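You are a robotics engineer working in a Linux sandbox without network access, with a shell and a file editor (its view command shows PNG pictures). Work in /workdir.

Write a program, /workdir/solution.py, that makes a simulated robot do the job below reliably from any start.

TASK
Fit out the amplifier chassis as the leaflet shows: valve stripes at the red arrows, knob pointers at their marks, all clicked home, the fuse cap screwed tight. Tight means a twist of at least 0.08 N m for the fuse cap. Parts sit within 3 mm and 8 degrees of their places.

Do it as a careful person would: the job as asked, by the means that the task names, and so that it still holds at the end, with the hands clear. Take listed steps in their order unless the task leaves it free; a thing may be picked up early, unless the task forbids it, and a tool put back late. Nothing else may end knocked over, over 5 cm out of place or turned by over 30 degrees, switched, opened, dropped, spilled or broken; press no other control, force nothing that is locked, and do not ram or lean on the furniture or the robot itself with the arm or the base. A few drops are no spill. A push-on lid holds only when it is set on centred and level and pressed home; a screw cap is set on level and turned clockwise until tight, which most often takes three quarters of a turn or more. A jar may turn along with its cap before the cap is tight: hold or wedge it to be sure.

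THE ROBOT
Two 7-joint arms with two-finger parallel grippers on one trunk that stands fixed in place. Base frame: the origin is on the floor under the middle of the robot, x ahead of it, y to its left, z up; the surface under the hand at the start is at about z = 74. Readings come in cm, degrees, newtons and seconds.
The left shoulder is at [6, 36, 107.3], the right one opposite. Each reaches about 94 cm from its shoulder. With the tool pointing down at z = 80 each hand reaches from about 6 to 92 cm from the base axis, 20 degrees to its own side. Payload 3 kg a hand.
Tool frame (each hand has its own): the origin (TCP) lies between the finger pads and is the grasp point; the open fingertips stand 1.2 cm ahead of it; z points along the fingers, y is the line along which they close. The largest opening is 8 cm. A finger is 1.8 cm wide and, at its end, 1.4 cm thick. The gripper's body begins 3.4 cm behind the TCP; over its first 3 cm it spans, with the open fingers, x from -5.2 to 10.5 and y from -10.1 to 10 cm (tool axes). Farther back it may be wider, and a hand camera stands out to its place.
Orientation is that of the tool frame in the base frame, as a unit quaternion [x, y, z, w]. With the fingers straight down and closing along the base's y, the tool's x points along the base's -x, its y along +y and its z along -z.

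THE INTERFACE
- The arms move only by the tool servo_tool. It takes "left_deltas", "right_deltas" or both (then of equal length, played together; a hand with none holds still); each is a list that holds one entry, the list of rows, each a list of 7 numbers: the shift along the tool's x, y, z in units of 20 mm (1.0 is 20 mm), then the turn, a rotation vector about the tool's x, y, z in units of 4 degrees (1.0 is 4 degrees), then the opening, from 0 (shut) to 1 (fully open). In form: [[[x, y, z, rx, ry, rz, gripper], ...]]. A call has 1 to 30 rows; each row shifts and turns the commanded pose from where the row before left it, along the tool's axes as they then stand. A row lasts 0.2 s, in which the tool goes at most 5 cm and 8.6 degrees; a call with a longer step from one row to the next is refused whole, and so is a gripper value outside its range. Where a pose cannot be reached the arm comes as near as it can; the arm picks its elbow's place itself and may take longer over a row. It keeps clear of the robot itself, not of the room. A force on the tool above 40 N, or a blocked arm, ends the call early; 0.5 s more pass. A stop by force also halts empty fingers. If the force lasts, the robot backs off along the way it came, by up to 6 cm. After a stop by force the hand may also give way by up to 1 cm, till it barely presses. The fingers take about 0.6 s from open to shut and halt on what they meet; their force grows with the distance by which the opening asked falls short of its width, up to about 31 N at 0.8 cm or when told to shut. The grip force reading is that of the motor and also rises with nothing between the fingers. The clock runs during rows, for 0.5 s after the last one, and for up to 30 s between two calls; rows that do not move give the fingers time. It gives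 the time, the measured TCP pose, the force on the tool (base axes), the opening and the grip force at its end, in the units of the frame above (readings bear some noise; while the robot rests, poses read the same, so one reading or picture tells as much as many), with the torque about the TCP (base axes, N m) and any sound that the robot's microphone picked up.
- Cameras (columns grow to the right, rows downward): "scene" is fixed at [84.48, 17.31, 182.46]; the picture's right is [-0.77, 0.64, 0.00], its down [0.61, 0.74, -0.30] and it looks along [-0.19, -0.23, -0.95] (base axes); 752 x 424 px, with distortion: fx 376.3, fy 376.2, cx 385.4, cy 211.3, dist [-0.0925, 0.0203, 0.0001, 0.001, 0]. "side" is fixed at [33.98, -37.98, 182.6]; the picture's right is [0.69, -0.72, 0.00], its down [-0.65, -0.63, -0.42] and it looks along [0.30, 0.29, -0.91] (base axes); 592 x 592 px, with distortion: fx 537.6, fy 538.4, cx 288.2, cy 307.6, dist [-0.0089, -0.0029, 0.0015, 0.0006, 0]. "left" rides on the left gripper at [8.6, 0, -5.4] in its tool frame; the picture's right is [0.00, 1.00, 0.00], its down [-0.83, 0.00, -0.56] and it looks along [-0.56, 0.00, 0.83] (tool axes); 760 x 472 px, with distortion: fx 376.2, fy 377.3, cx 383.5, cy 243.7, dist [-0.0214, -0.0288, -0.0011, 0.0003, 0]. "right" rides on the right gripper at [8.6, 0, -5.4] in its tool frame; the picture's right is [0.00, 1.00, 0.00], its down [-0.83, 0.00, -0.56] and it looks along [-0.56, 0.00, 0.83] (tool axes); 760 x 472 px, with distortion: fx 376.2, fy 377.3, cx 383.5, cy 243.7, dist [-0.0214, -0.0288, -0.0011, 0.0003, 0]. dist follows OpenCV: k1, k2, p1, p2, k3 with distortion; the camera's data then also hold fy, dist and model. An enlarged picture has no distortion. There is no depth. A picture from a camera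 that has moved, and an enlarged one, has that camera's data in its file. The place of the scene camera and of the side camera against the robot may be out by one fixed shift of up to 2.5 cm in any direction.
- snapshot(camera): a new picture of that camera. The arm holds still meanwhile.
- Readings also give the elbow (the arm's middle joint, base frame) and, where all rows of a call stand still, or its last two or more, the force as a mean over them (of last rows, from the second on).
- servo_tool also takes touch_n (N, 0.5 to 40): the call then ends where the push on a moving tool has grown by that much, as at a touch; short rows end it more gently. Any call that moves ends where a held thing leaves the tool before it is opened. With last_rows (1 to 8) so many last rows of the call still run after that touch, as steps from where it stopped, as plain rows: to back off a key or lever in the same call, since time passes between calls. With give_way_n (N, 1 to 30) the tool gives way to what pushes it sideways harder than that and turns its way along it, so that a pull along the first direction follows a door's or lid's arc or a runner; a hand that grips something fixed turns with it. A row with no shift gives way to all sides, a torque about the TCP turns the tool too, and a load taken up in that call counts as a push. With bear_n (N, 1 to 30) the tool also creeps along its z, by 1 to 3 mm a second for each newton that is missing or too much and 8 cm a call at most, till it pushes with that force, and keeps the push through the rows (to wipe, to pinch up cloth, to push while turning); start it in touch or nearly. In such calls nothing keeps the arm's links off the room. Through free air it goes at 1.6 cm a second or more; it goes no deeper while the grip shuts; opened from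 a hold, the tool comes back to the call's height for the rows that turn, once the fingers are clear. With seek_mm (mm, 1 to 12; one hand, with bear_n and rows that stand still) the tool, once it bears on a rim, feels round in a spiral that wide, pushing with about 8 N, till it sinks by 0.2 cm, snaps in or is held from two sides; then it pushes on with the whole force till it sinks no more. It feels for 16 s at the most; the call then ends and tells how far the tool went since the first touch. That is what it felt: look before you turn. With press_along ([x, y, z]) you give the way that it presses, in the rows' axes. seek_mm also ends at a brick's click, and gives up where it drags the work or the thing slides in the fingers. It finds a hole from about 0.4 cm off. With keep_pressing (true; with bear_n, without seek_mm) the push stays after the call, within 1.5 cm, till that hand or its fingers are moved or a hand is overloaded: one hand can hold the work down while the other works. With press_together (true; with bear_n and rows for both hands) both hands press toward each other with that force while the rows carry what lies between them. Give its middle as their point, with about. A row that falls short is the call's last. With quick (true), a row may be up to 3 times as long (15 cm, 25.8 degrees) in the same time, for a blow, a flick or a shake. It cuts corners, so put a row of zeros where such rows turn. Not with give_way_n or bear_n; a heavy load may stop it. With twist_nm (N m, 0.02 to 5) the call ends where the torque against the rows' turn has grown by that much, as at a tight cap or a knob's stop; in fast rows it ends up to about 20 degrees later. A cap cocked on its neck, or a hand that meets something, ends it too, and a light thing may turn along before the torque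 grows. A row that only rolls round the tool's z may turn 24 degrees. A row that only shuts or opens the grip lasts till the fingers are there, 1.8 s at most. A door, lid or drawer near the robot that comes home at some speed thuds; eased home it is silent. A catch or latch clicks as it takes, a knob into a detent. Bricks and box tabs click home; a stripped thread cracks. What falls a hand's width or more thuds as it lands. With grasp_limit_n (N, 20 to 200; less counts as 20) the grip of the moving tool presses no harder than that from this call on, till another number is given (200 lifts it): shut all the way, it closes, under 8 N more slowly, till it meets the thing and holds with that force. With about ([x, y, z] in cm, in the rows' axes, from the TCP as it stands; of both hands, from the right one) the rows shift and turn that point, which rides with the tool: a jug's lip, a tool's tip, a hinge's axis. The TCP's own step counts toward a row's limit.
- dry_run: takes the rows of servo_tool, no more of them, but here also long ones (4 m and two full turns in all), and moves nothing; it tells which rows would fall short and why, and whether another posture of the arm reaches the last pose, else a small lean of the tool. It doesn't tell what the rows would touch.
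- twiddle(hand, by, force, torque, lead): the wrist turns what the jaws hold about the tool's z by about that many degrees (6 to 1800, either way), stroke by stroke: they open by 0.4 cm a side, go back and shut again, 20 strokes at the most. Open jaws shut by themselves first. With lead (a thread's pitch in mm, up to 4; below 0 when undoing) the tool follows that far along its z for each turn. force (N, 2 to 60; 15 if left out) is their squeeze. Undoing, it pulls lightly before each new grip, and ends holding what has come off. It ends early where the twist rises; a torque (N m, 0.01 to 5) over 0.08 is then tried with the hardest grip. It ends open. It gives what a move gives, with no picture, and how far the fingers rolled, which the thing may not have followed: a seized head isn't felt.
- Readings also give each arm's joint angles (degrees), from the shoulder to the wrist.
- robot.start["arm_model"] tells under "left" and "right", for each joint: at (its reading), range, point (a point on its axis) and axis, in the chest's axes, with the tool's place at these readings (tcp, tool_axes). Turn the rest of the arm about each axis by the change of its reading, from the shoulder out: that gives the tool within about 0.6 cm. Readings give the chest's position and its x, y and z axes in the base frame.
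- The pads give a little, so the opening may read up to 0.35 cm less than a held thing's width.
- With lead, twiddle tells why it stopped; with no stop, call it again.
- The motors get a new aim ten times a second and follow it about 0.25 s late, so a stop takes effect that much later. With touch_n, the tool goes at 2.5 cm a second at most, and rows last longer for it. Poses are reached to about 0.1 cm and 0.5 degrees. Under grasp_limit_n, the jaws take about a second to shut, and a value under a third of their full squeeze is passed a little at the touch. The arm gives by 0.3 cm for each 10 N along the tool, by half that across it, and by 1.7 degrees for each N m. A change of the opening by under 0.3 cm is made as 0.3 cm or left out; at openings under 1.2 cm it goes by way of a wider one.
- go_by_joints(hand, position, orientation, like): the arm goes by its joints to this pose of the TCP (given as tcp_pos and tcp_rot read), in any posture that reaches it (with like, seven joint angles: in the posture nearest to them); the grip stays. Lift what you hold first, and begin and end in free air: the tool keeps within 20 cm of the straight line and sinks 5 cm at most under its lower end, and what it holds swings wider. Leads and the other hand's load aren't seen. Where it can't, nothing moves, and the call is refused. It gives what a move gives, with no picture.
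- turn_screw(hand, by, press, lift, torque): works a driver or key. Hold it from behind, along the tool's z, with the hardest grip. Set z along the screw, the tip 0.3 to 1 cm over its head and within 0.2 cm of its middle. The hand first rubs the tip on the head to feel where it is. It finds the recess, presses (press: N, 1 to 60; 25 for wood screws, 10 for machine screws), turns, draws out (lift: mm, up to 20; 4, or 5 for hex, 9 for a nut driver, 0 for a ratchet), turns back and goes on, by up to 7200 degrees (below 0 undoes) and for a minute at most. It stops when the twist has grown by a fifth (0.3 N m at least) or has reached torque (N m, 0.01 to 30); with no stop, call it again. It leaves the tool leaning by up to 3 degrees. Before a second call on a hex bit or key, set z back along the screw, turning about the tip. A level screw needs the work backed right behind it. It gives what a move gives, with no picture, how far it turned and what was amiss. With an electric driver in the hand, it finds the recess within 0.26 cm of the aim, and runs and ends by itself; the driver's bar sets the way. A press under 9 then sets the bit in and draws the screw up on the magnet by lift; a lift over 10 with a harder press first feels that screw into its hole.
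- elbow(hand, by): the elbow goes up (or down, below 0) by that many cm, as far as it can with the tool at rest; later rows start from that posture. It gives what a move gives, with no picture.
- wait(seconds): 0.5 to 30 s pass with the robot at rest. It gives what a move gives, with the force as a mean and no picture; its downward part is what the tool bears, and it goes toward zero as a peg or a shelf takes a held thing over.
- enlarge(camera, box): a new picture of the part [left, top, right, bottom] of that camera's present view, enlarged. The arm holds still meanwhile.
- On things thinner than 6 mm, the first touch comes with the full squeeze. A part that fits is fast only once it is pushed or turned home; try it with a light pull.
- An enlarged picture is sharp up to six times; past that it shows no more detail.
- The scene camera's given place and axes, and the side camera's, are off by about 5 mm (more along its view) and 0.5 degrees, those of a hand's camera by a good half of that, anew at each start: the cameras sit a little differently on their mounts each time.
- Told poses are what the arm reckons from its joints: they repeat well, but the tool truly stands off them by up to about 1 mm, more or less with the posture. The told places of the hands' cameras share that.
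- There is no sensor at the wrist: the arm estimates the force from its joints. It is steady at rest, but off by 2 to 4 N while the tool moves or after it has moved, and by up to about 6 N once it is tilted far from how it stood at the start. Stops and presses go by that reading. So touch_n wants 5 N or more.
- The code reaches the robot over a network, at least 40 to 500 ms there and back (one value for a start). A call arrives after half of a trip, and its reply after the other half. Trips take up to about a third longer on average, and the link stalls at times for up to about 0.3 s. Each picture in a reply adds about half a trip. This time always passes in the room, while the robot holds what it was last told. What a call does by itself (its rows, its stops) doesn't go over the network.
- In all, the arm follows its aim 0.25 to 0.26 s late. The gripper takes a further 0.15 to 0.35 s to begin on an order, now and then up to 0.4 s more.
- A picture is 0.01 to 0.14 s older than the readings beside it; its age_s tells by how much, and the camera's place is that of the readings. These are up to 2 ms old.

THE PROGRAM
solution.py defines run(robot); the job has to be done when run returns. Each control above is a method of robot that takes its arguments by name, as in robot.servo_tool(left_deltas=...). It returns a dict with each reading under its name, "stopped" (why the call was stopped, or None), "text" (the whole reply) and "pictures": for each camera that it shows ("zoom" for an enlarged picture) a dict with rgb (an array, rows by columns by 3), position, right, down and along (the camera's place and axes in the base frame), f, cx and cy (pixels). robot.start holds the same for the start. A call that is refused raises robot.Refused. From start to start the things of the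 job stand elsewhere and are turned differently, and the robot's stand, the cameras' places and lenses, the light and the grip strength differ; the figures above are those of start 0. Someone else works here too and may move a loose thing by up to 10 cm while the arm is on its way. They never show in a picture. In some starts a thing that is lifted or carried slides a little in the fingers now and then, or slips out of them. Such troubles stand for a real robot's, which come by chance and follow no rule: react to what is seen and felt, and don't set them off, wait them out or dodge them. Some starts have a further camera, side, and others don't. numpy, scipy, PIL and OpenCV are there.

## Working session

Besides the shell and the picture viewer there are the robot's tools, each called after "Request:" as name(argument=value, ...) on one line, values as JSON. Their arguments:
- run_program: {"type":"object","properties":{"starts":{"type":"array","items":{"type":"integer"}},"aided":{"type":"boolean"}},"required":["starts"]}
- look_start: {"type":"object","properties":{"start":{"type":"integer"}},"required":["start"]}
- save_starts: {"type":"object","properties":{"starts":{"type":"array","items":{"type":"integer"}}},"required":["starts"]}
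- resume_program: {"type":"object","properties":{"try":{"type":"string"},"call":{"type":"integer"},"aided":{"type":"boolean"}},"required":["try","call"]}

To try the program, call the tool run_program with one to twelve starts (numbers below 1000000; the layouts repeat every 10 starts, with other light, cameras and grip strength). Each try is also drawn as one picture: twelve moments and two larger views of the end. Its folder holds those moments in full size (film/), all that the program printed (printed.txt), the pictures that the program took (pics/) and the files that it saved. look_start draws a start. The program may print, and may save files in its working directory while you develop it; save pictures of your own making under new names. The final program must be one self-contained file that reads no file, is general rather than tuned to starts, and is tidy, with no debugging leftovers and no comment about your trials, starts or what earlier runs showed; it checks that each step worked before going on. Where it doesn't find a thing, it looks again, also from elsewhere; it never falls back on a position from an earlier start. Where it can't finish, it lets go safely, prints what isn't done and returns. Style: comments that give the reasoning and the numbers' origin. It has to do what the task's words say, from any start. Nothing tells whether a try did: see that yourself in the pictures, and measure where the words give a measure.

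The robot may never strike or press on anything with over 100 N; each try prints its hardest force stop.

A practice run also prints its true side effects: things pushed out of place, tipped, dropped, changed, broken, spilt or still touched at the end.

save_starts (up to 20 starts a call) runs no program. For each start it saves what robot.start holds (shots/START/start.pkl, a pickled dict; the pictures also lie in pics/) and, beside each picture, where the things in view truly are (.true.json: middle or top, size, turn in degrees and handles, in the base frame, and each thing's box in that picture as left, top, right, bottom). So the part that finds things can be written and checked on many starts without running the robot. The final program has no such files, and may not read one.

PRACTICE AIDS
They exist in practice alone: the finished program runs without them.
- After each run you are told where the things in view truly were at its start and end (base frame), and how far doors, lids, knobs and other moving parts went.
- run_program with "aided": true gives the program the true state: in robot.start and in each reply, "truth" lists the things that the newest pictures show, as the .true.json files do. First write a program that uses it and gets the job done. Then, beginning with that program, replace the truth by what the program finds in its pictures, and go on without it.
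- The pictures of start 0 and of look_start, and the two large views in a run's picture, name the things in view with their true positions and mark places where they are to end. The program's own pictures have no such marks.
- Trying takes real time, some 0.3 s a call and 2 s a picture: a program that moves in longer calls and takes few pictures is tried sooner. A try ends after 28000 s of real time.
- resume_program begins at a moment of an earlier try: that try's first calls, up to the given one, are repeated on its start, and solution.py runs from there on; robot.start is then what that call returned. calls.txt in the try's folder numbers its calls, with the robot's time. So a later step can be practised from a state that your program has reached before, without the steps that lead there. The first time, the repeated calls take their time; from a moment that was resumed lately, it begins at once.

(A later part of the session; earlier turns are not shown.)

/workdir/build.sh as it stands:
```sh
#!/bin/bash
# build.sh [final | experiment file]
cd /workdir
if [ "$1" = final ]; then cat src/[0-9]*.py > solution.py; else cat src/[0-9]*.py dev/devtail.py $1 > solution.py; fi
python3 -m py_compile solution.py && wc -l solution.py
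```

```bash
cd /workdir && cat src/30_view.py src/50_arm.py
```

```text
# ---------------------------------------------------------------------------------------------
# Pictures, and fitting shapes to them
# ---------------------------------------------------------------------------------------------

def sample(image, pixels):
    """Bilinear values of an image at an array of (column, row); zero outside it."""
    flat = np.clip(pixels.reshape(-1, 2), -9.0, 9999.0).astype(np.float32)
    padded = np.concatenate([flat, np.zeros((-len(flat) % 512 + 512, 2), np.float32)])  # remap wants a 2-d map
    values = cv2.remap(image, padded.reshape(-1, 512, 2), None, cv2.INTER_LINEAR)
    return values.reshape((-1,) + image.shape[2:])[:len(flat)].reshape(pixels.shape[:-1] + image.shape[2:])


class View:
    """An undistorted picture from a hand's camera, with the pose it was taken from."""

    def __init__(self, picture, arm, target):
        self.arm, self.tool, self.rgb, self.f = arm, arm.tool, picture["rgb"], picture["f"]
        self.centre = np.array([picture["cx"], picture["cy"]]) - 0.5  # array indices name pixel middles
        self.told = frame(np.transpose([picture[k] for k in ("right", "down", "along")]), picture["position"])
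        self.scale = self.f / norm(target - place_of(self.told))  # pixels per cm at the target
        self.clear = np.zeros(self.rgb.shape[:2], np.uint8)
        self.clear[3:-3, 3:-3] = 1
        self.floor = None                                        # a height map of the tops that have holes
        # The square root evens out the grain between bright and shaded parts of a picture.
        smooth = cv2.GaussianBlur(np.sqrt(self.rgb.astype(np.float32) + 4.0), (0, 0), 0.9)
        gx, gy = (cv2.Sobel(smooth, cv2.CV_32F, dx, 1 - dx, scale=0.125) for dx in (1, 0))
        self.slopes = np.dstack([dot(gx, gx), dot(gx, gy), dot(gy, gy)])
        # Most of a picture is plain, so a low quantile of its slope measures the grain.
        self.faint = max(0.05, 3.5 * np.sqrt(np.quantile((self.slopes[..., 0] + self.slopes[..., 2])[::4, ::4], 0.3)))

    @property
    def camera(self):
        return self.told @ self.arm.mount

    def copy(self):
        """The same picture, from which other things can be struck."""
        twin = copy.copy(self)
        twin.clear = self.clear.copy()
        return twin

    @cached_property
    def paints(self):
        """For each of the colours how well each pixel fits it, 0 to 1, at half the size."""
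        small = cv2.pyrDown(self.rgb)
        around = cv2.medianBlur(cv2.resize(small.max(2), None, fx=0.25, fy=0.25, interpolation=cv2.INTER_AREA), 21)
        red, green, blue = np.log(small / self.arm.white + 8.0).astype(np.float32).transpose(2, 0, 1)
        hue, saturation = np.degrees(np.arctan2(blue - green, red - green)), np.hypot(blue - green, red - green)
        light = np.log((small.max(2) + 8.0) / (cv2.resize(around, hue.shape[::-1]) + 8.0)).astype(np.float32)
        inside = [np.minimum.reduce([(within - np.abs(wrap(hue - tone))) / 10, (saturation - pale) / 0.1,
                                     (rich - saturation) / 0.1, (light - dim) / 0.2, (bright - light) / 0.2])
                  for tone, within, pale, rich, dim, bright in PAINTS.values()]
        return np.clip(np.array(inside) + 0.5, 0.0, 1.0).astype(np.float16)

    @cached_property
    def layers(self):
        """Half-size maps for a coarse search: nearness to an edge for 8 directions, then the colours."""
        maps, slopes = [], cv2.pyrDown(self.slopes)
        for along in heading(np.arange(8) * 22.5).astype(np.float32):
            steep = self.contrast(slopes, along) ** 2
            near = grown = steep / (steep + self.faint ** 2) * self.clear[::2, ::2]
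            for step in range(1, 6):
                grown = cv2.dilate(grown, cv2.getStructuringElement(step % 2, (3, 3)))
                near = np.maximum(near, grown * (1 - step / 7))
            maps.append(near)
        return (255 * np.concatenate([maps, self.paints])).astype(np.uint8)

    def project(self, points):
        camera = self.camera
        local = (points - place_of(camera)) @ camera[:3, :3]
        return self.centre + self.f * local[..., :2] / np.maximum(local[..., 2:], 0.5)

    def shows(self, points):
        return sample(self.clear, self.project(points)) > 0

    def covers(self, poses, shape):
        """For which of these poses the shape is at least partly in the picture."""
        off = np.abs(self.project(place_of(poses)) - np.array(self.clear.shape[::-1]) / 2)
        return np.all(off < np.array(self.clear.shape[::-1]) / 2 + shape.length / 2 * self.scale, axis=-1)

    def hide(self, points):
        """Leave out of all fits what lies behind the convex hull of these points."""
        hull = cv2.convexHull(np.clip(self.project(points), -5000, 5000).astype(np.int32))
        cv2.fillConvexPoly(self.clear, hull, 0)

    def exposed(self, shape, poses, points):
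        """False for those points of an upright shape that lie inside the hole or clamp it stands in."""
        if not shape.sinks or self.floor is None:
            return True
        return (points[..., 2] > self.floor[cells_of(place_of(poses))][:, None] - 0.1) | (poses[:, 2, 2:3] < 0.9)

    def outline(self, shape, poses):
        """The edge points of a shape at each of these poses, their directions and weights."""
        eyes = carry(np.linalg.inv(poses), [place_of(self.camera)])[:, 0]
        points, tangents, weights = shape.edges(eyes)
        points = carry(poses, points)
        return points, tangents @ np.swapaxes(poses[:, :3, :3], 1, 2), weights * self.exposed(shape, poses, points)

    def coat(self, shape, poses):
        """The painted spots of a shape at each of these poses, their colours and weights."""
        eyes = carry(np.linalg.inv(poses), [place_of(self.camera)])[:, 0]
        points, colours, weights = shape.patches(eyes)
        points = carry(poses, points)
        return points, np.broadcast_to(colours, weights.shape), weights * self.exposed(shape, poses, points)

    def lookup(self, maps, points, layers, weights, offsets=np.zeros((1, 3))):
        """Weighted sums of map values, and of the weights in sight, for each pose and each offset of it."""
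        pose, point = np.nonzero(weights > 0)
        camera = self.camera
        x, y, z = (((points[pose, point] - place_of(camera)) @ camera[:3, :3]).T.astype(np.float32)[:, :, None]
                   + (offsets @ camera[:3, :3]).T.astype(np.float32)[:, None])
        z = np.float32(self.f / 2) / np.maximum(z, 0.5)
        column, row = (np.clip(a * z + np.float32(c / 2 + 0.5), 0, size - 1).astype(np.int32)
                       for a, c, size in zip((x, y), self.centre, maps.shape[:0:-1]))
        pixel = row * maps.shape[2] + column
        seen = np.ascontiguousarray(self.clear[::2, ::2]).take(pixel).astype(np.float32)
        values = maps.take(pixel + (layers[pose, point] * maps[0].size)[:, None]) * seen
        summing = sparse.csr_matrix((weights[pose, point], (pose, np.arange(len(pose)))), (len(points), len(pose)))
        return np.array([summing @ values, summing @ seen])

    @staticmethod
    def contrast(slopes, along):
        """How steeply the colour changes across a direction; nil for edges 35 degrees off it."""
        x, y = along[..., 0], along[..., 1]
        lengthwise = slopes[..., 0] * x * x + 2 * slopes[..., 1] * x * y + slopes[..., 2] * y * y
        return np.sqrt(np.maximum(slopes[..., 0] + slopes[..., 2] - 3 * lengthwise, 0.0))

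    def match(self, points, tangents, reach):
        """For each edge point the likeliest edge in the picture within reach.

        Gives the direction in which the point would have to move, how far, and a strength 0 to 1.
        """
        across = unit(np.cross(tangents, points - place_of(self.camera)))
        here = self.project(points)
        sideways = (self.project(points + 0.01 * across) - here) / 0.01
        along = unit(self.project(points + 0.01 * tangents) - here)
        count = int(np.clip(reach * self.scale, 2, 24)) + 1
        offsets = np.arange(-count, count + 1, dtype=np.float32) * reach / (count - 1)
        pixels = here[..., None, :].astype(np.float32) + offsets[:, None] * sideways[..., None, :].astype(np.float32)
        steep = self.contrast(sample(self.slopes, pixels), along[..., None, :].astype(np.float32))
        before, peak, after = steep[..., :-2], steep[..., 1:-1], steep[..., 2:]
        merit = (peak > before) * (peak >= after) * peak / (peak + 3 * self.faint) * np.exp(-(offsets[1:-1] / reach) ** 2)
        best = merit.argmax(-1)[..., None]
        before, peak, after, merit = (np.take_along_axis(a, best, -1)[..., 0] for a in (before, peak, after, merit))
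        between = np.clip(0.5 * (before - after) / np.minimum(before - 2 * peak + after, -1e-6), -0.5, 0.5)
        distance = offsets[best[..., 0] + 1] + between * (offsets[1] - offsets[0])
        return across, distance, (merit > 0) * peak ** 2 / (peak ** 2 + self.faint ** 2)

    def pulls(self, shape, poses, reach):
        """What this picture says about a small move (shift, turn in radians) of each pose.

        Gives the normal equations of a robust fit, and the points and directions behind them.
        """
        points, tangents, weights = self.outline(shape, poses)
        weights = weights * self.shows(points)
        across, distance, strength = self.match(points, tangents, reach)
        levers = np.concatenate([across, np.cross(points - place_of(poses)[:, None], across)], -1)
        # Neighbouring points share their errors: count each as if it were good to 0.1 cm.
        weights = weights * strength / (1 + (distance / (0.4 * reach)) ** 2) / 0.1 ** 2
        weighted = np.swapaxes(levers * weights[..., None], 1, 2)
        return weighted @ levers, (weighted @ distance[..., None])[..., 0]


def moved(poses, step):
    return frame(turn(np.degrees(step[..., 3:])) @ poses[..., :3, :3], place_of(poses) + step[..., :3])


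def doubt(shift, tilt, axes=np.eye(3)):
    """The information in a guess that is good to these cm and degrees along and about the axes."""
    information = np.zeros((6, 6))
    information[:3, :3] = axes / np.square(np.broadcast_to(shift, 3)) @ axes.T
    information[3:, 3:] = axes / np.square(np.radians(np.broadcast_to(tilt, 3))) @ axes.T
    return information


def refine(views, shape, poses, prior, reaches=(0.5, 0.35, 0.2, 0.12, 0.12)):
    """Pull a stack of guessed poses onto the edges in the views, with a narrowing search."""
    poses, travelled = poses.copy(), np.zeros((len(poses), 6))
    prior = np.broadcast_to(prior, (len(poses), 6, 6))
    for reach in reaches:
        matrix, vector = prior.copy(), -(prior @ travelled[..., None])[..., 0]
        for view in views:
            near = view.covers(poses, shape)
            if near.any():
                more = view.pulls(shape, poses[near], reach)
                matrix[near] += more[0]
                vector[near] += more[1]
        step = np.linalg.solve(matrix, vector[..., None])[..., 0]
        poses, travelled = moved(poses, step), travelled + step
    return poses


def verdict(edges, paint, enough):
    """A score from 0 to 1 out of the (fitting, seen) sums.  What is hardly seen scores little."""
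    return edges[0] / np.maximum(edges[1], enough) * (0.5 + 0.5 * (paint[0] + 0.08) / (paint[1] + 0.1))


def sweep(views, shape, poses, offsets):
    """Coarse scores of a shape for each pose, shifted by each offset."""
    edges, paint = np.zeros((2, 2, len(poses), len(offsets)))
    whole = 1.0
    for view in views:
        points, tangents, weights = view.outline(shape, poses)
        whole = np.maximum(whole, weights.sum(1, keepdims=True))
        along = view.project(points + 0.01 * tangents) - view.project(points)
        edges += view.lookup(view.layers, points, np.rint(bearing(along) / 22.5).astype(int) % 8, weights, offsets)
        points, colours, weights = view.coat(shape, poses)
        paint += view.lookup(view.layers, points, colours + 8, weights, offsets)
    edges[0] /= 255
    paint[0] /= 255
    return verdict(edges, paint, whole * min(1.5, 0.6 * len(views) + 0.1))


def agreement(views, shape, poses, reach=0.12, bonus=0.0):
    """Fine scores of a shape at these poses, with a bonus for each edge point more that fits than doesn't."""
    edges, paint = np.zeros((2, 2, len(poses)))
    whole = np.ones(len(poses))
    for view in views:
        near = view.covers(poses, shape)
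        if near.any():
            # Each picture may be out by about a millimetre against the others.
            own = refine([view], shape, poses[near], doubt(0.08, 0.5), (2 * reach, 1.2 * reach))
            points, tangents, weights = view.outline(shape, own)
            whole[near] = np.maximum(whole[near], weights.sum(1))
            weights = weights * view.shows(points)
            edges[:, near] += [dot(weights, view.match(points, tangents, reach)[2]), weights.sum(1)]
            paint[:, near] += view.lookup(view.paints, *view.coat(shape, own))[..., 0]
    return verdict(edges, paint, whole * min(1.5, 0.6 * len(views) + 0.1)) + bonus * (2 * edges[0] - edges[1])


def distinct(poses, scores, most, apart=1.0, turned=25.0, axis=2):
    """The indices of the best poses, leaving out those that are much like a better one."""
    order, chosen = np.argsort(-scores), []
    while len(order) and len(chosen) < most:
        best = poses[order[0]]
        chosen.append(order[0])
        order = order[(norm(place_of(poses[order]) - place_of(best)) > apart)
                      | (angle_between(poses[order, :3, axis], best[:3, axis]) > turned)]
    return np.array(chosen, int)


# ---------------------------------------------------------------------------------------------
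# An arm with its hand and camera
# ---------------------------------------------------------------------------------------------

class Mishap(Exception):
    """A step didn't work out.  With a place, things there may not be as they were thought to be."""

    def __init__(self, why, place=None):
        super().__init__(why)
        self.place = place


class Lost(Mishap):
    """A part isn't where, or as, it was thought to be."""

    def __init__(self, part, why):
        super().__init__(f"the {part.kind.name} {why}", part.place)
        part.seat, part.fast = None, False


class Moved(Mishap):
    """The chassis has been moved."""


class Missing(Mishap):
    """No part has been found for a seat."""

    def __init__(self, seat):
        super().__init__(f"no {seat.kind.name} is to be seen")
        self.seat = seat


class Stuck(Mishap):
    """The hands can't get at a part."""


def finger_points():
    """The skin of the finger on the +y side, from its pad; it thickens towards the hand."""
    points = []
    for z in (1.2, 0.7, 0.1, -0.6, -1.4, -2.3, -3.2):
        thick = np.interp(z, [-2.3, 1.2], [2.6, 1.4])
        points += [grid([-0.95, 0.95], [0.0, thick / 2, thick], [z]), grid([-0.32, 0.32], [0.0, thick], [z])]
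    return np.concatenate(points)


def body_points():
    """The skin of the gripper's body, the box on its back, the camera with its bracket and the wrist."""
    across = np.linspace(-10.1, 10.1, 17)
    points = [grid([-2.1, -0.7, 0.7, 2.1], across, [-3.4]), grid([-5.2, -3.8], [-1.7, 0.0, 1.7], [-4.9, -6.6, -8.3])]
    points += [grid([-half, half], across, [z]) for z, half in ((-4.8, 2.3), (-6.3, 2.5), (-8.0, 2.8), (-10.0, 3.2))]
    points += [grid([x], [-2.2, -0.7, 0.7, 2.2], [z]) for x, z in
               ((4.5, -8.6), (6.0, -7.8), (7.6, -6.6), (8.6, -5.6), (9.7, -5.2), (10.6, -6.2), (11.3, -7.3), (9.5, -9.0))]
    return np.concatenate(points + [circle(0, 0, z, 4.7, 14)[:, :3] for z in (-11.0, -13.5, -16.0)])


FINGER, BODY = finger_points(), body_points()
BOWL = np.concatenate([circle(0, 0, -np.cos(a), np.sin(a), n)[:, :3] for a, n in ((0.0, 1), (0.6, 7), (1.2, 11))])


def fingers(openings):
    """The skins of both fingers in the tool's frame, for one opening or for each of several."""
    one = FINGER + np.multiply.outer(openings, [0.0, 0.5, 0.0])[..., None, :]
    return np.concatenate([one, one * [1, -1, 1]], axis=-2)


class Arm:
    def __init__(self, robot, side):
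        self.robot, self.side, self.reply = robot, side, robot.start
        self.sign = 1.0 if side == "left" else -1.0
        self.shoulder = np.add(robot.start["chest position"], robot.start["arm_model"][side]["point"][0])
        camera = robot.start["pictures"][side]
        told = frame(np.transpose([camera[k] for k in ("right", "down", "along")]), camera["position"])
        self.lens = np.linalg.inv(self.tool) @ told
        self.f, self.centre = camera["f"], np.array([camera["cx"], camera["cy"]])
        self.size = np.array(camera["rgb"].shape[1::-1])
        self.mount, self.white = np.eye(4), np.ones(3)  # the camera's errors; calibrate() sets them
        self.aperture = 8.0                             # the opening asked
        self.load, self.hold = None, None               # the part in the fingers, and its pose in the tool's frame
        self.touched = None                             # the part that it took last
        self.home = frame(DOWN, self.shoulder + [32.0, 12.0 * self.sign, 0.0])  # clear of the other arm's work

    @property
    def tool(self):
        return frame(Rotation.from_quat(self.reply[self.side + "_tcp_rot"]).as_matrix(), self.reply[self.side + "_tcp_pos"])

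    @property
    def opening(self):
        return self.reply[self.side + "_opening"]

    @property
    def wound(self):
        """Whether joints 1 and 3, which line up when the upper arm is upright, have turned far against each other."""
        return abs(self.reply[self.side + "_joint angles"][2]) > 80.0

    def is_at(self, pose):
        error = np.linalg.inv(pose) @ self.tool
        return norm(place_of(error)) < 0.25 and np.degrees(Rotation.from_matrix(error[:3, :3]).magnitude()) < 1.5

    # ---- what it can reach

    def posture(self, poses):
        """The strain (infinite out of reach) and the skin of the wrist for these poses of the tool.

        The lengths and ranges are those of robot.start["arm_model"]: upper arm 32.66, forearm 39.28
        with a kink of 12.1 degrees, and the last joint's axis 8.8 from the wrist, 20.7 behind the
        TCP.  The elbow is taken to stand upright over the line from shoulder to wrist.
        """
        along, x = axis_of(poses), poses[..., :3, 0]
        flange = place_of(poses) - 20.7 * along
        forearm = unit(flange - self.shoulder)
        for _ in range(8):
            back = unit(dot(forearm, along)[..., None] * along - forearm)
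            wrist = flange + 8.8 * back
            reach, out = norm(wrist - self.shoulder), unit((wrist - self.shoulder) * [1, 1, 0])
            bend = np.arccos(np.clip((reach ** 2 + 39.28 ** 2 - 32.66 ** 2) / (2 * reach * 39.28), -1, 1))
            pitch = (np.arccos((wrist - self.shoulder)[..., 2] / reach) + bend + np.radians(12.1))[..., None]
            forearm = np.sin(pitch) * out + np.cos(pitch) * UP
        left = np.cross(along, back)
        roll, flex = angle_between(left, np.cross(UP, out)), angle_between(forearm, along)
        twist = wrap(self.sign * np.degrees(np.arctan2(-dot(np.cross(back, x), along), dot(back, x))) + 45.0)
        # Each of these runs from 0, where it is easy, to 1 at a limit that leaves some room to spare.
        strains = np.stack([(reach - 66.0) / 5.8, (32.0 - reach) / 8.0, (roll - 50.0) / 50.0, (35.0 - flex) / 20.0,
                            (flex - 130.0) / 30.0, (np.abs(twist) - 110.0) / 40.0,
                            (-self.sign * poses[..., 1, 3] - 8.0) / 16.0]).clip(0.0)
        strain = np.where(strains.max(0) < 1.0, np.square(strains).sum(0), np.inf)
        joints = np.stack([wrist, wrist + 8.0 * left, wrist + 7.0 * left - 11.0 * forearm, flange], axis=-2)
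        return strain, (joints[..., None, :] + 5.8 * BOWL).reshape(joints.shape[:-2] + (-1, 3))

    def between(self, start, goal, stride):
        """Poses from one to another, turning the way round that the last joint's range allows."""
        ends = []
        for pose in (start, goal):
            lean = swing(-UP, axis_of(pose))
            yaw = bearing((turn(-lean) @ pose[:3, :3] @ DOWN)[:, 0])
            middle = bearing(place_of(pose) - self.shoulder) - 45.0 * self.sign
            ends.append(np.r_[place_of(pose), lean, middle + wrap(yaw - middle)])
        way = ends[1] - ends[0]
        degrees = min(8.0, 3.0 * stride)  # a row may turn by 8.6 degrees
        steps = np.linspace(*ends, int(max(norm(way[:3]) / stride, (norm(way[3:6]) + abs(way[6])) / degrees)) + 2)
        return frame(turn(steps[:, 3:6]) @ yawed(steps[:, 6]) @ DOWN, steps[:, :3])

    # ---- moving

    def follow(self, poses, **how):
        """Go through these poses from the first one on.  Tells why the arm stopped early, if it did."""
        steps = np.linalg.inv(poses[:-1]) @ poses[1:]
        rows = np.c_[place_of(steps) / 2.0, Rotation.from_matrix(steps[:, :3, :3]).as_rotvec(degrees=True) / 4.0,
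                     np.full(len(steps), self.aperture / 8.0)]
        for first in range(0, len(rows), 30):
            self.reply = self.robot.servo_tool(**{self.side + "_deltas": [rows[first:first + 30].tolist()]}, **how)
            self.listen()
            self.check_load()
            if self.reply["stopped"]:
                break
        return self.reply["stopped"]

    def listen(self):
        """A part snaps as it goes home, and pops if it comes loose again."""
        sounds = re.findall("snap|pop", " ".join(re.findall("heard.*", self.reply["text"])))
        if sounds and self.touched:
            self.touched.fast = sounds[-1] == "snap"

    def check_load(self):
        if self.load and (self.opening < self.load.kind.radius or "left the tool" in (self.reply["stopped"] or "")):
            part, self.load = self.load, None
            part.pose = self.tool @ self.hold
            raise Lost(part, "slipped out of the fingers")

    def glide(self, goal, stride=3.0, **how):
        return self.follow(self.between(self.tool, goal, stride), **how)

    def push(self, goal, force):
        """Go on in short rows until the push has grown by that much.

        If it never does, the arm may be left bent like a spring; that is taken out again.
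        """
        if not self.glide(goal, 0.11, touch_n=force):
            self.follow(self.between(goal, self.tool, 0.5))

    def unwind(self):
        """Rise well above the bench and go home by the joints, into the posture of the start."""
        self.glide(shifted(self.tool, max(102.0 - self.tool[2, 3], 0.0) * UP), 2.0)
        for _ in range(2):
            try:
                self.reply = self.robot.go_by_joints(hand=self.side, position=place_of(self.home).tolist(),
                                                     orientation=Rotation.from_matrix(self.home[:3, :3]).as_quat().tolist(),
                                                     like=self.robot.start[self.side + "_joint angles"])
                return self.check_load()
            except self.robot.Refused:
                self.glide(self.home)

    def grip(self, aperture):
        self.aperture = aperture
        self.follow(np.array([self.tool] * 2))

    # ---- looking

    def viewpoints(self, target, azimuth, slant, distance):
        """Poses of the tool from which the camera looks at a point along these headings and slants."""
        axes = yawed(azimuth) @ turn(np.outer(20.0 - slant, [0, 1, 0])) @ DOWN  # 20 degrees in, the fingers are out of the way
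        ray = heading(azimuth) * np.sin(np.radians(slant))[:, None] - np.outer(np.cos(np.radians(slant)), UP)
        return frame(axes, target - distance[:, None] * ray - axes @ place_of(self.lens))

    def picture(self, target, width):
        """An enlarged picture that is about that many cm wide at a point."""
        x, y, depth = carry(np.linalg.inv(self.tool @ self.lens), [target])[0]
        half = self.size / 2 * np.clip(width * self.f / depth / self.size[0], 1 / 6, 1)
        middle = np.clip(self.centre + self.f * np.array([x, y]) / depth, half, self.size - half)
        reply = self.robot.enlarge(camera=self.side, box=[int(v) for v in np.r_[middle - half, middle + half]])
        view = View(reply["pictures"]["zoom"], self, target)
        for finger in np.split(fingers(self.opening + 0.1), 2):
            view.hide(carry(view.tool, finger * [1.15, 1.0, 1.0] + 0.1 * UP))
        return view
```

```bash
cd /workdir && cat src/60_plan.py; cat dev/endcheck.py dev/endmeasure.py
```

```text
# ---------------------------------------------------------------------------------------------
# Planning.  The hand comes to each part and leaves it straight up and down, so a height map of
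# the bench tells which poses are free.
# ---------------------------------------------------------------------------------------------

SPINS = np.arange(0.0, 360.0, 10.0)
MARGINS = (0.12, 0.5, 0.9, 1.4, 2.0)                # room kept around things, from tight to ample
CRAMP = np.array([np.inf, 6.0, 2.5, 1.0, 0.0])      # the cost of having none, the least, ... of that room
DETOUR = 8.0                                        # the cost of putting a part down on the way
AWKWARD = 10.0                                      # the cost from which it may pay to make room before taking a part
SHOVE = 6                                           # how far a part is pushed along before it is looked at again
EASY = np.array([52.0, 0.0, 74.0])                  # a point that both hands reach in nearly any pose


@dataclass
class Grasps:
    """All the ways to take a kind of part."""
    poses: np.ndarray        # of the tool in the part's frame, by spin about its axis and by grasp
    widths: np.ndarray
    openings: np.ndarray     # of the fingers as they come and go
    costs: np.ndarray
    risks: np.ndarray        # costs for each cm that the part is carried


@lru_cache(maxsize=None)
def grasps_of(kind):
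    """The fingers close across the part, pitched from its top (0) to its foot (180), or on its ends."""
    found = []
    pitches = np.r_[np.arange(0.0, 61.0, 7.5), np.arange(75.0, 166.0, 15.0), 127.5, 142.5]
    for pitch, station in itertools.product(np.r_[pitches, -pitches[1:], 180.0], kind.stations):
        if abs(pitch) > 90.0 and kind.topsy:
            station = kind.length - station
        low, high, radius = next(stretch for stretch in kind.body if station < stretch[1])
        line_of_touch = np.arange(low, min(high, kind.length - 0.5 * bool(kind.shape.dome)), 0.05)
        axes = turn([0.0, pitch, 0.0]) @ DOWN
        cos, sin = np.abs(heading(pitch)[:2])
        # The bite is how far the axis passes ahead of the TCP.  For a lying part it follows from
        # how far the pad's leading corner (0.95 aside, 1.2 ahead) may dig past the axis.  The
        # fingertips are rounded: with hardly any dig they hold a thick part but ride up a thin one.
        digs = np.array([radius - 0.2, 0.3] + [0.08, -0.1] * bool(cos < 0.01 and radius > 1.3) if sin > 0.4 else [])
        for bite in np.unique(np.r_[0.0, 0.5, 1.2 - (digs - 0.95 * cos) / max(sin, 0.4)].clip(0.0).round(2)):
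            tcp = station * UP - bite * axes[:, 2]
            x, _, z = ((np.outer(line_of_touch, UP) - tcp) @ axes).T
            touch = 0.05 * np.sum((np.abs(x) < 0.95) & (z > -0.7) & (z < (1.35 if cos < 0.01 else 1.25)))
            dig = (1.2 - bite) * sin + 0.95 * cos
            if touch >= min(0.7, 1.2 * radius):
                cost = 2.5 * max(1.9 - touch, 0.0) + 12.0 * max(0.6 - dig, 0.0) + 0.4 * bite
                # At the limit of reach it takes finer steps, of spin and along it, to get at a lying part.
                shallow = dig < 0.31 and sin > 0.8 and station > kind.length / 2 > 3.5
                steps = grid([0.0, 3.3, 6.7] if dig < 0.1 else [0.0], [0.0, -0.33, -0.67] if shallow else [0.0])
                found += [(frame(yawed(spin)) @ frame(axes, tcp + (shift - kind.length / 2) * UP), 2 * radius, cost, 0.04 + max(0.3 - dig, 0.0))
                          for spin, shift in steps]
    if 3.0 < kind.length < 7.0 and kind.radius > 0.5:
        # Taken by its ends it still holds when the pads come somewhat askew or off its middle.
        ways = [(skew, roll, 0.0) for skew in (0.0, 10.0, -10.0, 18.0, -18.0) for roll in (0.0, 6.0, -6.0)]
        ways += [(skew, 0.0, aside) for skew in (0.0, 7.0, -7.0) for aside in (0.45, -0.45)]
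        for side, (skew, roll, aside), bite in itertools.product((90.0, -90.0), ways, (0.3, 0.6)):
            axes = turn([0.0, 90.0, 0.0]) @ DOWN @ yawed(side + skew) @ turn([roll, 0.0, 0.0])
            cost = 4.0 + bite + 0.03 * skew ** 2 + 0.2 * abs(roll) + 4.0 * abs(aside)
            found.append((frame(axes, axes @ [aside, 0.0, -bite]), kind.length, cost, 0.04))
    poses, widths, costs, risks = (np.array(column * 2) for column in zip(*found))
    snug = np.arange(len(poses)) >= len(found)  # each grasp with 1 cm to spare on each side, and with 0.4
    return Grasps(frame(yawed(SPINS))[:, None] @ poses, widths, np.minimum(widths + np.where(snug, 0.8, 2.0), 8.0), costs + 1.5 * snug, risks)


class Room:
    """The free space over the bench, with one part left out: the one that is to be moved."""

    def __init__(self, bench, *without):
        self.bench, self.heights = bench, np.maximum(bench.fixed, bench.supports(fittings=True))
        for part in bench.parts:
            if part not in without:
                raise_over(self.heights, part.kind, part.pose)
        things = (self.heights > bench.ground + 0.05).astype(np.float32)
        discs = [cv2.getStructuringElement(cv2.MORPH_ELLIPSE, (2 * round(margin / CELL) + 1,) * 2) for margin in MARGINS]
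        self.grown = np.dstack([cv2.dilate(self.heights + 0.4 * (margin - 0.2) * things, disc) + 0.04 for margin, disc in zip(MARGINS, discs)])
        # If nothing else will do, a fingertip may come down until it touches a holder.
        self.grown[..., 0] -= 0.25 * np.any([np.abs(self.grown[..., 0] - pose[2, 3]) < 0.1 for _, pose in bench.holders], axis=0)

    def admits(self, kind, pose):
        """Whether a part can be pushed to this pose.  It may brush a wall, which then guides it."""
        core = kind.hull(pose @ np.diag([0.6, 0.6, 1.0, 1.0]))
        return np.all(self.heights[cells_of(core)] < core[:, 2])

    def cramp(self, points, rank, itself):
        """How many of the margins each set of points keeps; the body's rank is one above the fingers'."""
        cells, z = cells_of(points), points[..., 2]
        room = np.min(z[..., None] - self.grown[..., rank:rank + 4][cells], axis=-2)
        return np.sum(room > rank * np.array([0.1, 0.4, 0.7, 1.0]), axis=-1) * np.all(itself[cells] < z - 0.4 * rank, axis=-1)

    def costs(self, arms, tools, openings, kind=None, pose=None):
        """For each arm the cost of each pose of the tool, around a part of some kind at some pose."""
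        itself = np.zeros(MAP_SIZE, np.float32)
        if kind:
            raise_over(itself, kind, pose)
        shape, openings = tools.shape[:-2], np.broadcast_to(openings, tools.shape[:-2]).ravel()
        tools = tools.reshape(-1, 4, 4).astype(np.float32)
        lean, roll = angle_between(axis_of(tools), -UP), np.abs(angle_between(tools[:, :3, 1], UP) - 90.0)
        live = np.flatnonzero((lean < 61.0) & (roll < 31.0))
        kept = self.cramp(carry(tools[live], fingers(openings[live]).astype(np.float32)), 0, itself)
        live, kept = live[kept > 0], kept[kept > 0]
        kept = np.minimum(kept, self.cramp(carry(tools[live], BODY.astype(np.float32)), 1, itself))
        live, kept = live[kept > 0], kept[kept > 0]
        costs = np.full((len(arms), len(tools)), np.inf)
        for row, arm in zip(costs, arms) if len(live) else ():
            strain, wrist = arm.posture(tools[live])
            strain = np.maximum(strain, arm.posture(shifted(tools[live], 7.0 * UP))[0])
            row[live] = CRAMP[np.minimum(kept, self.cramp(wrist, 1, itself))] + 3.0 * strain + (lean[live] / 30.0) ** 2 + (roll[live] / 10.0) ** 2
        return costs.reshape((len(arms),) + shape)

    def table(self, arms, kind, pose):
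        """The costs by arm, spin and grasp for taking a part at a pose, or for leaving it there."""
        grasps = grasps_of(kind)
        tools = pose @ grasps.poses
        costs = self.costs(arms, tools, grasps.openings, kind, pose) + grasps.costs / 2
        for failure in self.bench.failures:  # what went wrong once is likely to do so again
            unlike = norm(place_of(tools) - place_of(failure)) + angle_between(axis_of(tools), axis_of(failure)) / 10.0
            costs += DETOUR * np.exp(-unlike ** 2) * dot(tools[..., :3, 1], failure[:3, 1]) ** 8
        return costs

    def shortfall(self, arm, tools, load=True):
        """By how much each pose of the tool lies too low for a passage with what the hand holds."""
        points = np.r_[fingers(arm.opening), fingers(max(arm.aperture, arm.opening)), BODY]
        if arm.load and load:
            points = np.r_[points, arm.load.kind.hull(arm.hold)]
        points = np.concatenate([carry(tools, points), arm.posture(tools)[1]], axis=-2)
        return (self.grown[..., -1][cells_of(points)] + 1.0 - points[..., 2]).max(-1)

    def hidden(self, points, eyes):
        """For each eye the share of these points that something hides from it."""
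        rays = points[:, None] + unit(eyes[:, None] - points)[:, :, None] * np.arange(1.0, 14.0)[:, None]
        return np.mean(np.any(rays[..., 2] < self.heights[cells_of(rays)], axis=-1), axis=-1)

    def route(self, arm, goal):
        """Straight up, across as low as is safe (a part that slips then falls least), and straight down."""
        direct = arm.between(arm.tool, goal, 1.0)
        needed = direct[:, 2, 3] + self.shortfall(arm, direct).clip(0.0)
        needed = ndimage.maximum_filter1d(needed, 7)  # the arm lags and so cuts corners
        ridge = np.minimum(np.maximum.accumulate(needed), np.maximum.accumulate(needed[::-1])[::-1])
        ridge = np.max(ridge[:, None] - 0.7 * np.abs(np.subtract.outer(*[np.arange(len(ridge))] * 2)), axis=0)
        across = shifted(direct, np.outer(ridge - direct[:, 2, 3], UP))
        across = across[np.unique(np.r_[0:len(across):2, len(across) - 1])]
        return np.concatenate([arm.between(direct[0], across[0], 2.0), across, arm.between(across[-1], goal, 2.0)])

    def open_spots(self, places, shunned=None):
        """Open spots on the bare, level table or mat: near these places, and where both arms reach well.

        They lie out of a hand's way from a shunned place.
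        """
        bench, anchors = self.bench, [*places, *(EASY + [0.0, y, 0.0] for y in (0.0, 20.0, -20.0))]
        free = CELL * cv2.distanceTransform(((self.heights < bench.ground + 0.05) & bench.bare).astype(np.uint8), cv2.DIST_L2, 3)
        level = cv2.morphologyEx(bench.ground, cv2.MORPH_GRADIENT, np.ones((25, 25))) == 0
        cells = np.argwhere((level & (free > 4.0))[:cells_of(EASY + 28.0)[0]])  # farther out a hand has to lean to reach
        spots = np.c_[CORNER + CELL * cells, bench.ground[tuple(cells.T)]]
        merit, chosen = np.minimum(free[tuple(cells.T)], 11.0), []
        if shunned is not None:
            merit = merit - 40.0 * (norm(spots - shunned) < 16.0)
        for anchor in anchors if len(spots) else ():
            chosen.append(spots[np.argmax(merit - 0.35 * norm((spots - anchor)[:, :2]))])
            merit = merit - 20.0 * (norm(spots - chosen[-1]) < 5.0)
        return chosen

    def rest_for(self, arm):
        """The best pose in which an arm can leave what it holds, as it holds it; None if there is none."""
        kind, pose = arm.load.kind, arm.tool @ arm.hold
        along, goals = axis_of(pose), []
        ways = [(unit(along * [1, 1, 0] + 1e-6), kind.radius), (UP, kind.length / 2)] + [(-UP, kind.length / 2)] * kind.topsy
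        for spot, (axis, height) in itertools.product(self.open_spots([place_of(pose)] * 2), ways):
            goals.append(frame(turn(swing(along, axis)) @ pose[:3, :3], spot + height * UP))
        choices = []
        for goal in goals:
            spun = frame(yawed(SPINS) @ goal[:3, :3], place_of(goal))
            costs = self.costs([arm], spun @ np.linalg.inv(arm.hold), min(arm.opening + 2.0, 8.0))[0]
            choices.append((costs.min() + 0.1 * norm(place_of(goal) - place_of(pose)), spun[costs.argmin()]))
        cost, goal = min(choices, key=lambda choice: choice[0], default=(np.inf, None))
        return goal if np.isfinite(cost) else None


@dataclass
class Move:
    """An arm takes a part with the tool at one pose and lets go of it with the tool at another."""
    cost: float
    arm: Arm
    pose: np.ndarray         # of the part at the end
    start: np.ndarray
    end: np.ndarray
    width: float             # 0 where the shut fingers only push the part along
    opening: float
    seat: Seat = None        # None where the part is only put down


class Planner:
    """Finds the next move that brings a part nearer to its seat."""

    def __init__(self, bench, arms, part, seat, *ignored):
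        self.arms, self.part, self.kind, self.seat = arms, part, part.kind, seat
        self.room, self.grasps = Room(bench, part, *ignored), grasps_of(part.kind)
        self.pose, self.shunned = part.pose, None
        if part.tilt > 45.0:  # spin its frame so that some grasps come from straight above
            self.pose = part.pose @ frame(yawed(bearing(part.pose[2, :3])))
        self.keyed = bool(self.kind.mark) and part.marked and part.tilt <= 45.0
        self.taking = self.room.table(arms, self.kind, self.pose)

    def effort(self):
        """A rough cost, for choosing among parts of one kind."""
        return self.taking.min() + DETOUR * (self.part.tilt > 6.0)

    @cached_property
    def seating(self):
        pose = self.seat.pose(self.room.bench.chassis)
        costs = self.room.table(self.arms, self.kind, pose)
        eyes = place_of(pose @ self.grasps.poses @ self.arms[0].lens) + 2.5 * UP  # the camera should see the part on its way in
        costs += 5.0 * self.room.hidden(carry(pose, [self.kind.length / 2 * UP]), eyes.reshape(-1, 3)).reshape(costs.shape[1:])
        lean = angle_between(axis_of(self.grasps.poses[0]), -UP)
        if self.kind is FUSE_CAP:  # it is screwed on about the tool's own axis, to and fro by 50 degrees
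            return ndimage.maximum_filter1d(np.where(lean < 1.0, costs, np.inf), 11, axis=1, mode="wrap")
        return costs + (lean / 12.0) ** 2

    @cached_property
    def spots(self):
        return self.room.open_spots([self.part.place, place_of(self.seat.pose(self.room.bench.chassis))], self.shunned)

    @cached_property
    def stands(self):
        """The part upright on each open spot, with the costs there."""
        poses = [frame(place=spot + self.kind.length / 2 * UP) for spot in self.spots if self.kind.stands]
        return [(pose, self.room.table(self.arms, self.kind, pose)) for pose in poses]

    def move(self, pose, leaving, later, seat=None):
        """The best move to a pose.  later: the cost of the rest, for each spin that the part may get there."""
        spins = range(len(SPINS)) if np.ndim(later) else [0]
        going = self.taking + self.grasps.risks * norm(place_of(pose) - self.part.place)
        totals = np.array([going + np.roll(leaving, -k, axis=1) + np.ravel(later)[k] for k in spins], np.float32)
        k, arm, spin, grasp = np.unravel_index(totals.argmin(), totals.shape)
        start, end = self.pose @ self.grasps.poses[spin, grasp], pose @ self.grasps.poses[(spin + k) % len(SPINS), grasp]
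        return Move(totals.min(), self.arms[arm], end @ np.linalg.inv(start) @ self.part.pose, start, end,
                    self.grasps.widths[grasp], self.grasps.openings[grasp], seat)

    def home(self):
        """Straight to the seat.  A part that lies or leans is not known well enough for that."""
        if self.part.tilt > 6.0 and self.kind.stands or self.kind.mark and not self.keyed:
            return []
        return [self.move(self.seat.pose(self.room.bench.chassis), self.seating, 0.0 if self.keyed else np.zeros(len(SPINS)), self.seat)]

    def upright(self):
        """To stand on an open spot from which either arm can take it to the seat."""
        moves = []
        for pose, costs in self.stands:
            later = np.array([np.min(np.roll(costs, -k, axis=1) + self.seating) for k in range(len(SPINS))])
            later = later if self.keyed else np.full(len(SPINS), later.min())
            moves.append(self.move(pose, costs, DETOUR + later + 0.04 * norm(place_of(pose) - place_of(self.seat.pose(self.room.bench.chassis)))))
        return moves

    def lying(self):
        """To lie on an open spot, turned so that it can be stood up from there."""
        onward = np.min([costs.min(1) for _, costs in self.stands] or [self.seating.min(1)], axis=0)
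        moves = []
        for spot, along in itertools.product(self.spots[::2], heading(np.arange(0.0, 360.0, 45.0))):
            pose = frame(np.transpose([UP, np.cross(along, UP), along]), spot + self.kind.radius * UP)
            costs = self.room.table(self.arms, self.kind, pose)
            later = np.min(costs.min(1) + onward)
            if self.part.tilt > 135.0:  # off its head it may go to any lie, and be turned from there
                later = min(later, 4 * DETOUR + costs.min())
            moves.append(self.move(pose, costs, np.full(len(SPINS), 2 * DETOUR + 5.0 + later)))
        for spot in self.spots if self.part.tilt > 135.0 else ():  # or, as it stands, to where the hand has more room to lean
            pose = frame(DOWN, spot + self.kind.length / 2 * UP)
            if norm(spot - self.part.place) > 8.0:
                moves.append(self.move(pose, self.room.table(self.arms, self.kind, pose), np.full(len(SPINS), 10 * DETOUR + norm(spot - EASY))))
        return moves

    def shove(self):
        """For a lying part: the best push along itself or along a wall, towards where it is easier to take, or None."""
        best, axis = None, axis_of(self.pose)
        spin, *lean, aside = grid([0, 90, 180, 270], *[np.arange(-30, 31, 5)] * 2, np.linspace(-1.0, 1.0, 5)).T
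        aside = aside * np.where(spin % 180 == 0, 1.0, 0.5)  # the shut fingers are 2.8 by 1.8 cm
        square = wrap(4 * (bearing(self.room.bench.chassis[:3, 0]) - bearing(axis))) / 4  # the racks stand square to the chassis
        for skew, end in grid([0.0, square] if abs(square) < 25.0 else [0.0], [1, -1]) if abs(axis[2]) < 0.2 else ():
            along = heading(bearing(-end * axis) + skew)
            # The fingertips come down to 0.3 cm under its axis, with 0.7 cm to spare behind it.
            tips = self.part.place + end * self.kind.length / 2 * axis - 0.3 * UP
            axes = turn(np.c_[(*lean, 0.0 * spin)]) @ yawed(bearing(along) + spin) @ DOWN
            tools = frame(axes, tips) @ frame(place=aside[:, None] * heading(90.0 + spin) - 1.2 * UP)
            skin = carry(tools, fingers(0.0)) - tips
            tools = shifted(tools, np.outer(-0.7 - np.where(skin[..., 2] < self.kind.radius + 0.3, skin @ along, 0.0).max(1), along))
            costs, takings = self.room.costs(self.arms, tools, 0.0, self.kind, self.pose), []
            for way in range(1, 22):
                if way <= SHOVE:
                    costs = np.maximum(costs, self.room.costs(self.arms, shifted(tools, (way + 0.7) * along), 0.0))
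                totals = costs / 2 + 2.0 * np.abs(aside) + 0.4 * way + 0.2 * abs(skew)
                pose = shifted(self.pose, way * along)
                if totals.min() >= (best.cost if best else np.inf) or way > 2 and not self.room.admits(self.kind, pose):
                    break
                # It ends a little off its aim, so the places 1 cm short of that and beyond it count too.
                takings.append(self.room.table(self.arms, self.kind, pose).min())
                cost = totals.min() + np.mean(np.minimum(takings[-3:], 4 * AWKWARD))
                if way > 2 and np.isfinite(takings[-2]) and cost < (best.cost if best else np.inf):
                    (arm, k), step = np.unravel_index(totals.argmin(), totals.shape), min(way - 1, SHOVE) * along
                    best = Move(cost, self.arms[arm], shifted(self.part.pose, step), tools[k], shifted(tools[k], step + 0.7 * along), 0.0, 0.0)
        return best

    def away_from(self, place):
        self.shunned = place
        return self.best(self.upright, self.lying)

    def best(self, *stages):
        """The cheapest move, or None.  Detours are only worked out where they may pay."""
        moves = []
        for rank, stage in enumerate(stages or (self.home, self.upright, self.lying)):
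            if np.isfinite(self.taking.min()) and all(move.cost > rank * DETOUR + self.taking.min() + 4.0 for move in moves):
                moves += [move for move in stage() if np.isfinite(move.cost)]
        return min(moves, key=lambda move: move.cost, default=None)
"""endcheck.py run:x:y ... : top views of the yellow and white knob, and the cap, from the last pictures of each run"""
import sys, glob, json, cv2, numpy as np
rows=[]
for a in sys.argv[1:]:
    run,x,y=a.split(':'); x=float(x); y=float(y)
    fs=sorted(glob.glob(f'/workdir/runs/{run}/pics/*_zoom.json'), key=lambda f:int(f.split('/')[-1].split('_')[0]))[-34:]
    cams=[json.load(open(f)) for f in fs]
    tiles=[]; note=[]
    for name,dy,dx,z,half,n in (('yellow',-2.9,-7.3,81.5,2.2,2),('white',-8.2,-7.3,81.5,2.2,2),('cap',-13.5,-7.6,82.0,3.2,2)):
        P=np.array([x+dx,y+dy,z]); cand=[]
        for f,c in zip(fs,cams):
            R=np.array([c['right'],c['down'],c['along']]); l=R@(P-np.array(c['position'])); u=np.array([c['cx'],c['cy']])+c['f']*l[:2]/l[2]
            if l[2]>0 and 50<u[0]<710 and 50<u[1]<420: cand.append((c['f']/l[2]*(np.hypot(*(u-[380,236]))<90 and 2 or 1),f,c))
        for _,f,c in sorted(cand,key=lambda t:-t[0])[:n]:
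            im=cv2.imread(f[:-4]+'png'); R=np.array([c['right'],c['down'],c['along']])
            g=np.linspace(half,-half,220); X,Y=np.meshgrid(g,g,indexing='ij')
            l=(np.stack([P[0]+X,P[1]+Y,0*X+z],-1)-np.array(c['position']))@R.T
            t=cv2.remap(im,(c['cx']-.5+c['f']*l[...,0]/l[...,2]).astype('f4'),(c['cy']-.5+c['f']*l[...,1]/l[...,2]).astype('f4'),cv2.INTER_CUBIC)
            t=(255*(t/255.)**0.7).astype('u1')
            if name!='cap':
                for d in (-8,8):
                    e=np.array([np.sin(np.radians(d)),-np.cos(np.radians(d))]); cv2.line(t,tuple((110+75*e).astype(int)),tuple((110+105*e).astype(int)),(255,0,255),1,cv2.LINE_AA)
            cv2.putText(t,f"{run[9:]} {name} {f.split('/')[-1].split('_')[0]}",(3,214),0,0.45,(0,255,0),1,cv2.LINE_AA); tiles.append(t)
        while len(tiles)%2: tiles.append(np.zeros((220,220,3),'u1'))
    while len(tiles)<6: tiles.append(np.zeros((220,220,3),'u1'))
    rows.append(np.hstack(tiles))
cv2.imwrite('/workdir/pics/end.png',np.vstack(rows))
"""endmeasure.py run:x0:y0:x1:y1 ... : knobs' and cap's poses from the last pictures, with cameras calibrated on the true chassis"""
exec(open('/workdir/dev/runpics.py').read())
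for a in sys.argv[1:]:
    run,*xy=a.split(':'); xy=list(map(float,xy)); xy=xy*(2 if len(xy)==2 else 1)
    Z=zooms(run); ns=sorted(Z)
    arms={s:FakeArm(s) for s in ('left','right')}
    for x in arms.values(): x.mount=np.eye(4); x.white=np.ones(3); x.load=None
    lens=frame(np.transpose([[0,1,0],[-0.83,0,-0.56],[-0.56,0,0.83]]),[8.6,0,-5.4])
    def view(n,target,side):
        p=pic(Z[n]); told=frame(np.transpose([p[k] for k in ('right','down','along')]),p['position'])
        arms[side].tool=told@np.linalg.inv(lens); return View(p,arms[side],np.asarray(target,float))
    ch0=frame(place=[xy[0],xy[1],79.3]); ch=frame(place=[xy[2],xy[3],79.3])
    out=[]
    for seat in SEATS[12:]:
        pose=seat.pose(ch); P=place_of(pose); V=[]
        for n in ns[-26:] if seat.kind is not FUSE_CAP else ns[-14:]:
            v=view(n,P,'left'); u=v.project(P[None])[0]
            if (np.hypot(*(u-[380,236]))<70) if seat.kind is not FUSE_CAP else (60<u[0]<700 and 60<u[1]<410): V.append(v)
        res=[]
        for v in V:   # each picture on its own: the part against the chassis' rings around it
            w=v.copy()
            for s in SEATS: w.hide(s.kind.hull(s.pose(ch)))
            wire=CHASSIS.wire[w.shows(carry(ch,CHASSIS.wire[:,:3]))&(CHASSIS.wire[:,2]<0.2)]
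            if len(wire)<20: continue
            mid=wire[:,:3].mean(0); starts=shifted(ch@frame(place=mid),grid(*[np.linspace(-0.75,0.75,9)]*2,[0.0]))
            c,sc=best_fit([w],Flat([wire-[*mid,0,0,0]]),starts,doubt((0.3,0.3,0.01),(0.002,0.002,0.5)),(0.2,0.15,0.12,0.1),0.08); c=c@frame(place=-mid)
            g=shifted(seat.pose(c),np.outer(np.linspace(-0.6,1.4,11),UP))
            q,s2=best_fit([v],seat.kind.shape,g,doubt((0.02,0.02,0.5),0.3),(0.2,0.12,0.08),0.08)
            e=np.linalg.inv(seat.pose(c))@q
            sk=pointer_skew(v,seat.kind,q) if seat.kind.mark else None
            if sc>0.5: res.append(f'dz {e[2,3]:+.2f}'+(f' {sk+bearing(e[:3,0]):+.0f}deg' if sk is not None else '')+f' ({s2:.2f})')
        out.append(f'   {seat.kind.name}: '+'; '.join(res))
    print(run); print('\n'.join(out))
```

```bash
cd /workdir && ./build.sh final && cp -r src keep/src_037 && python3 -m pyflakes solution.py 2>/dev/null; grep -n "open(\|pickle\|truth\|DEBUG" solution.py
```

```text
2106 solution.py
```

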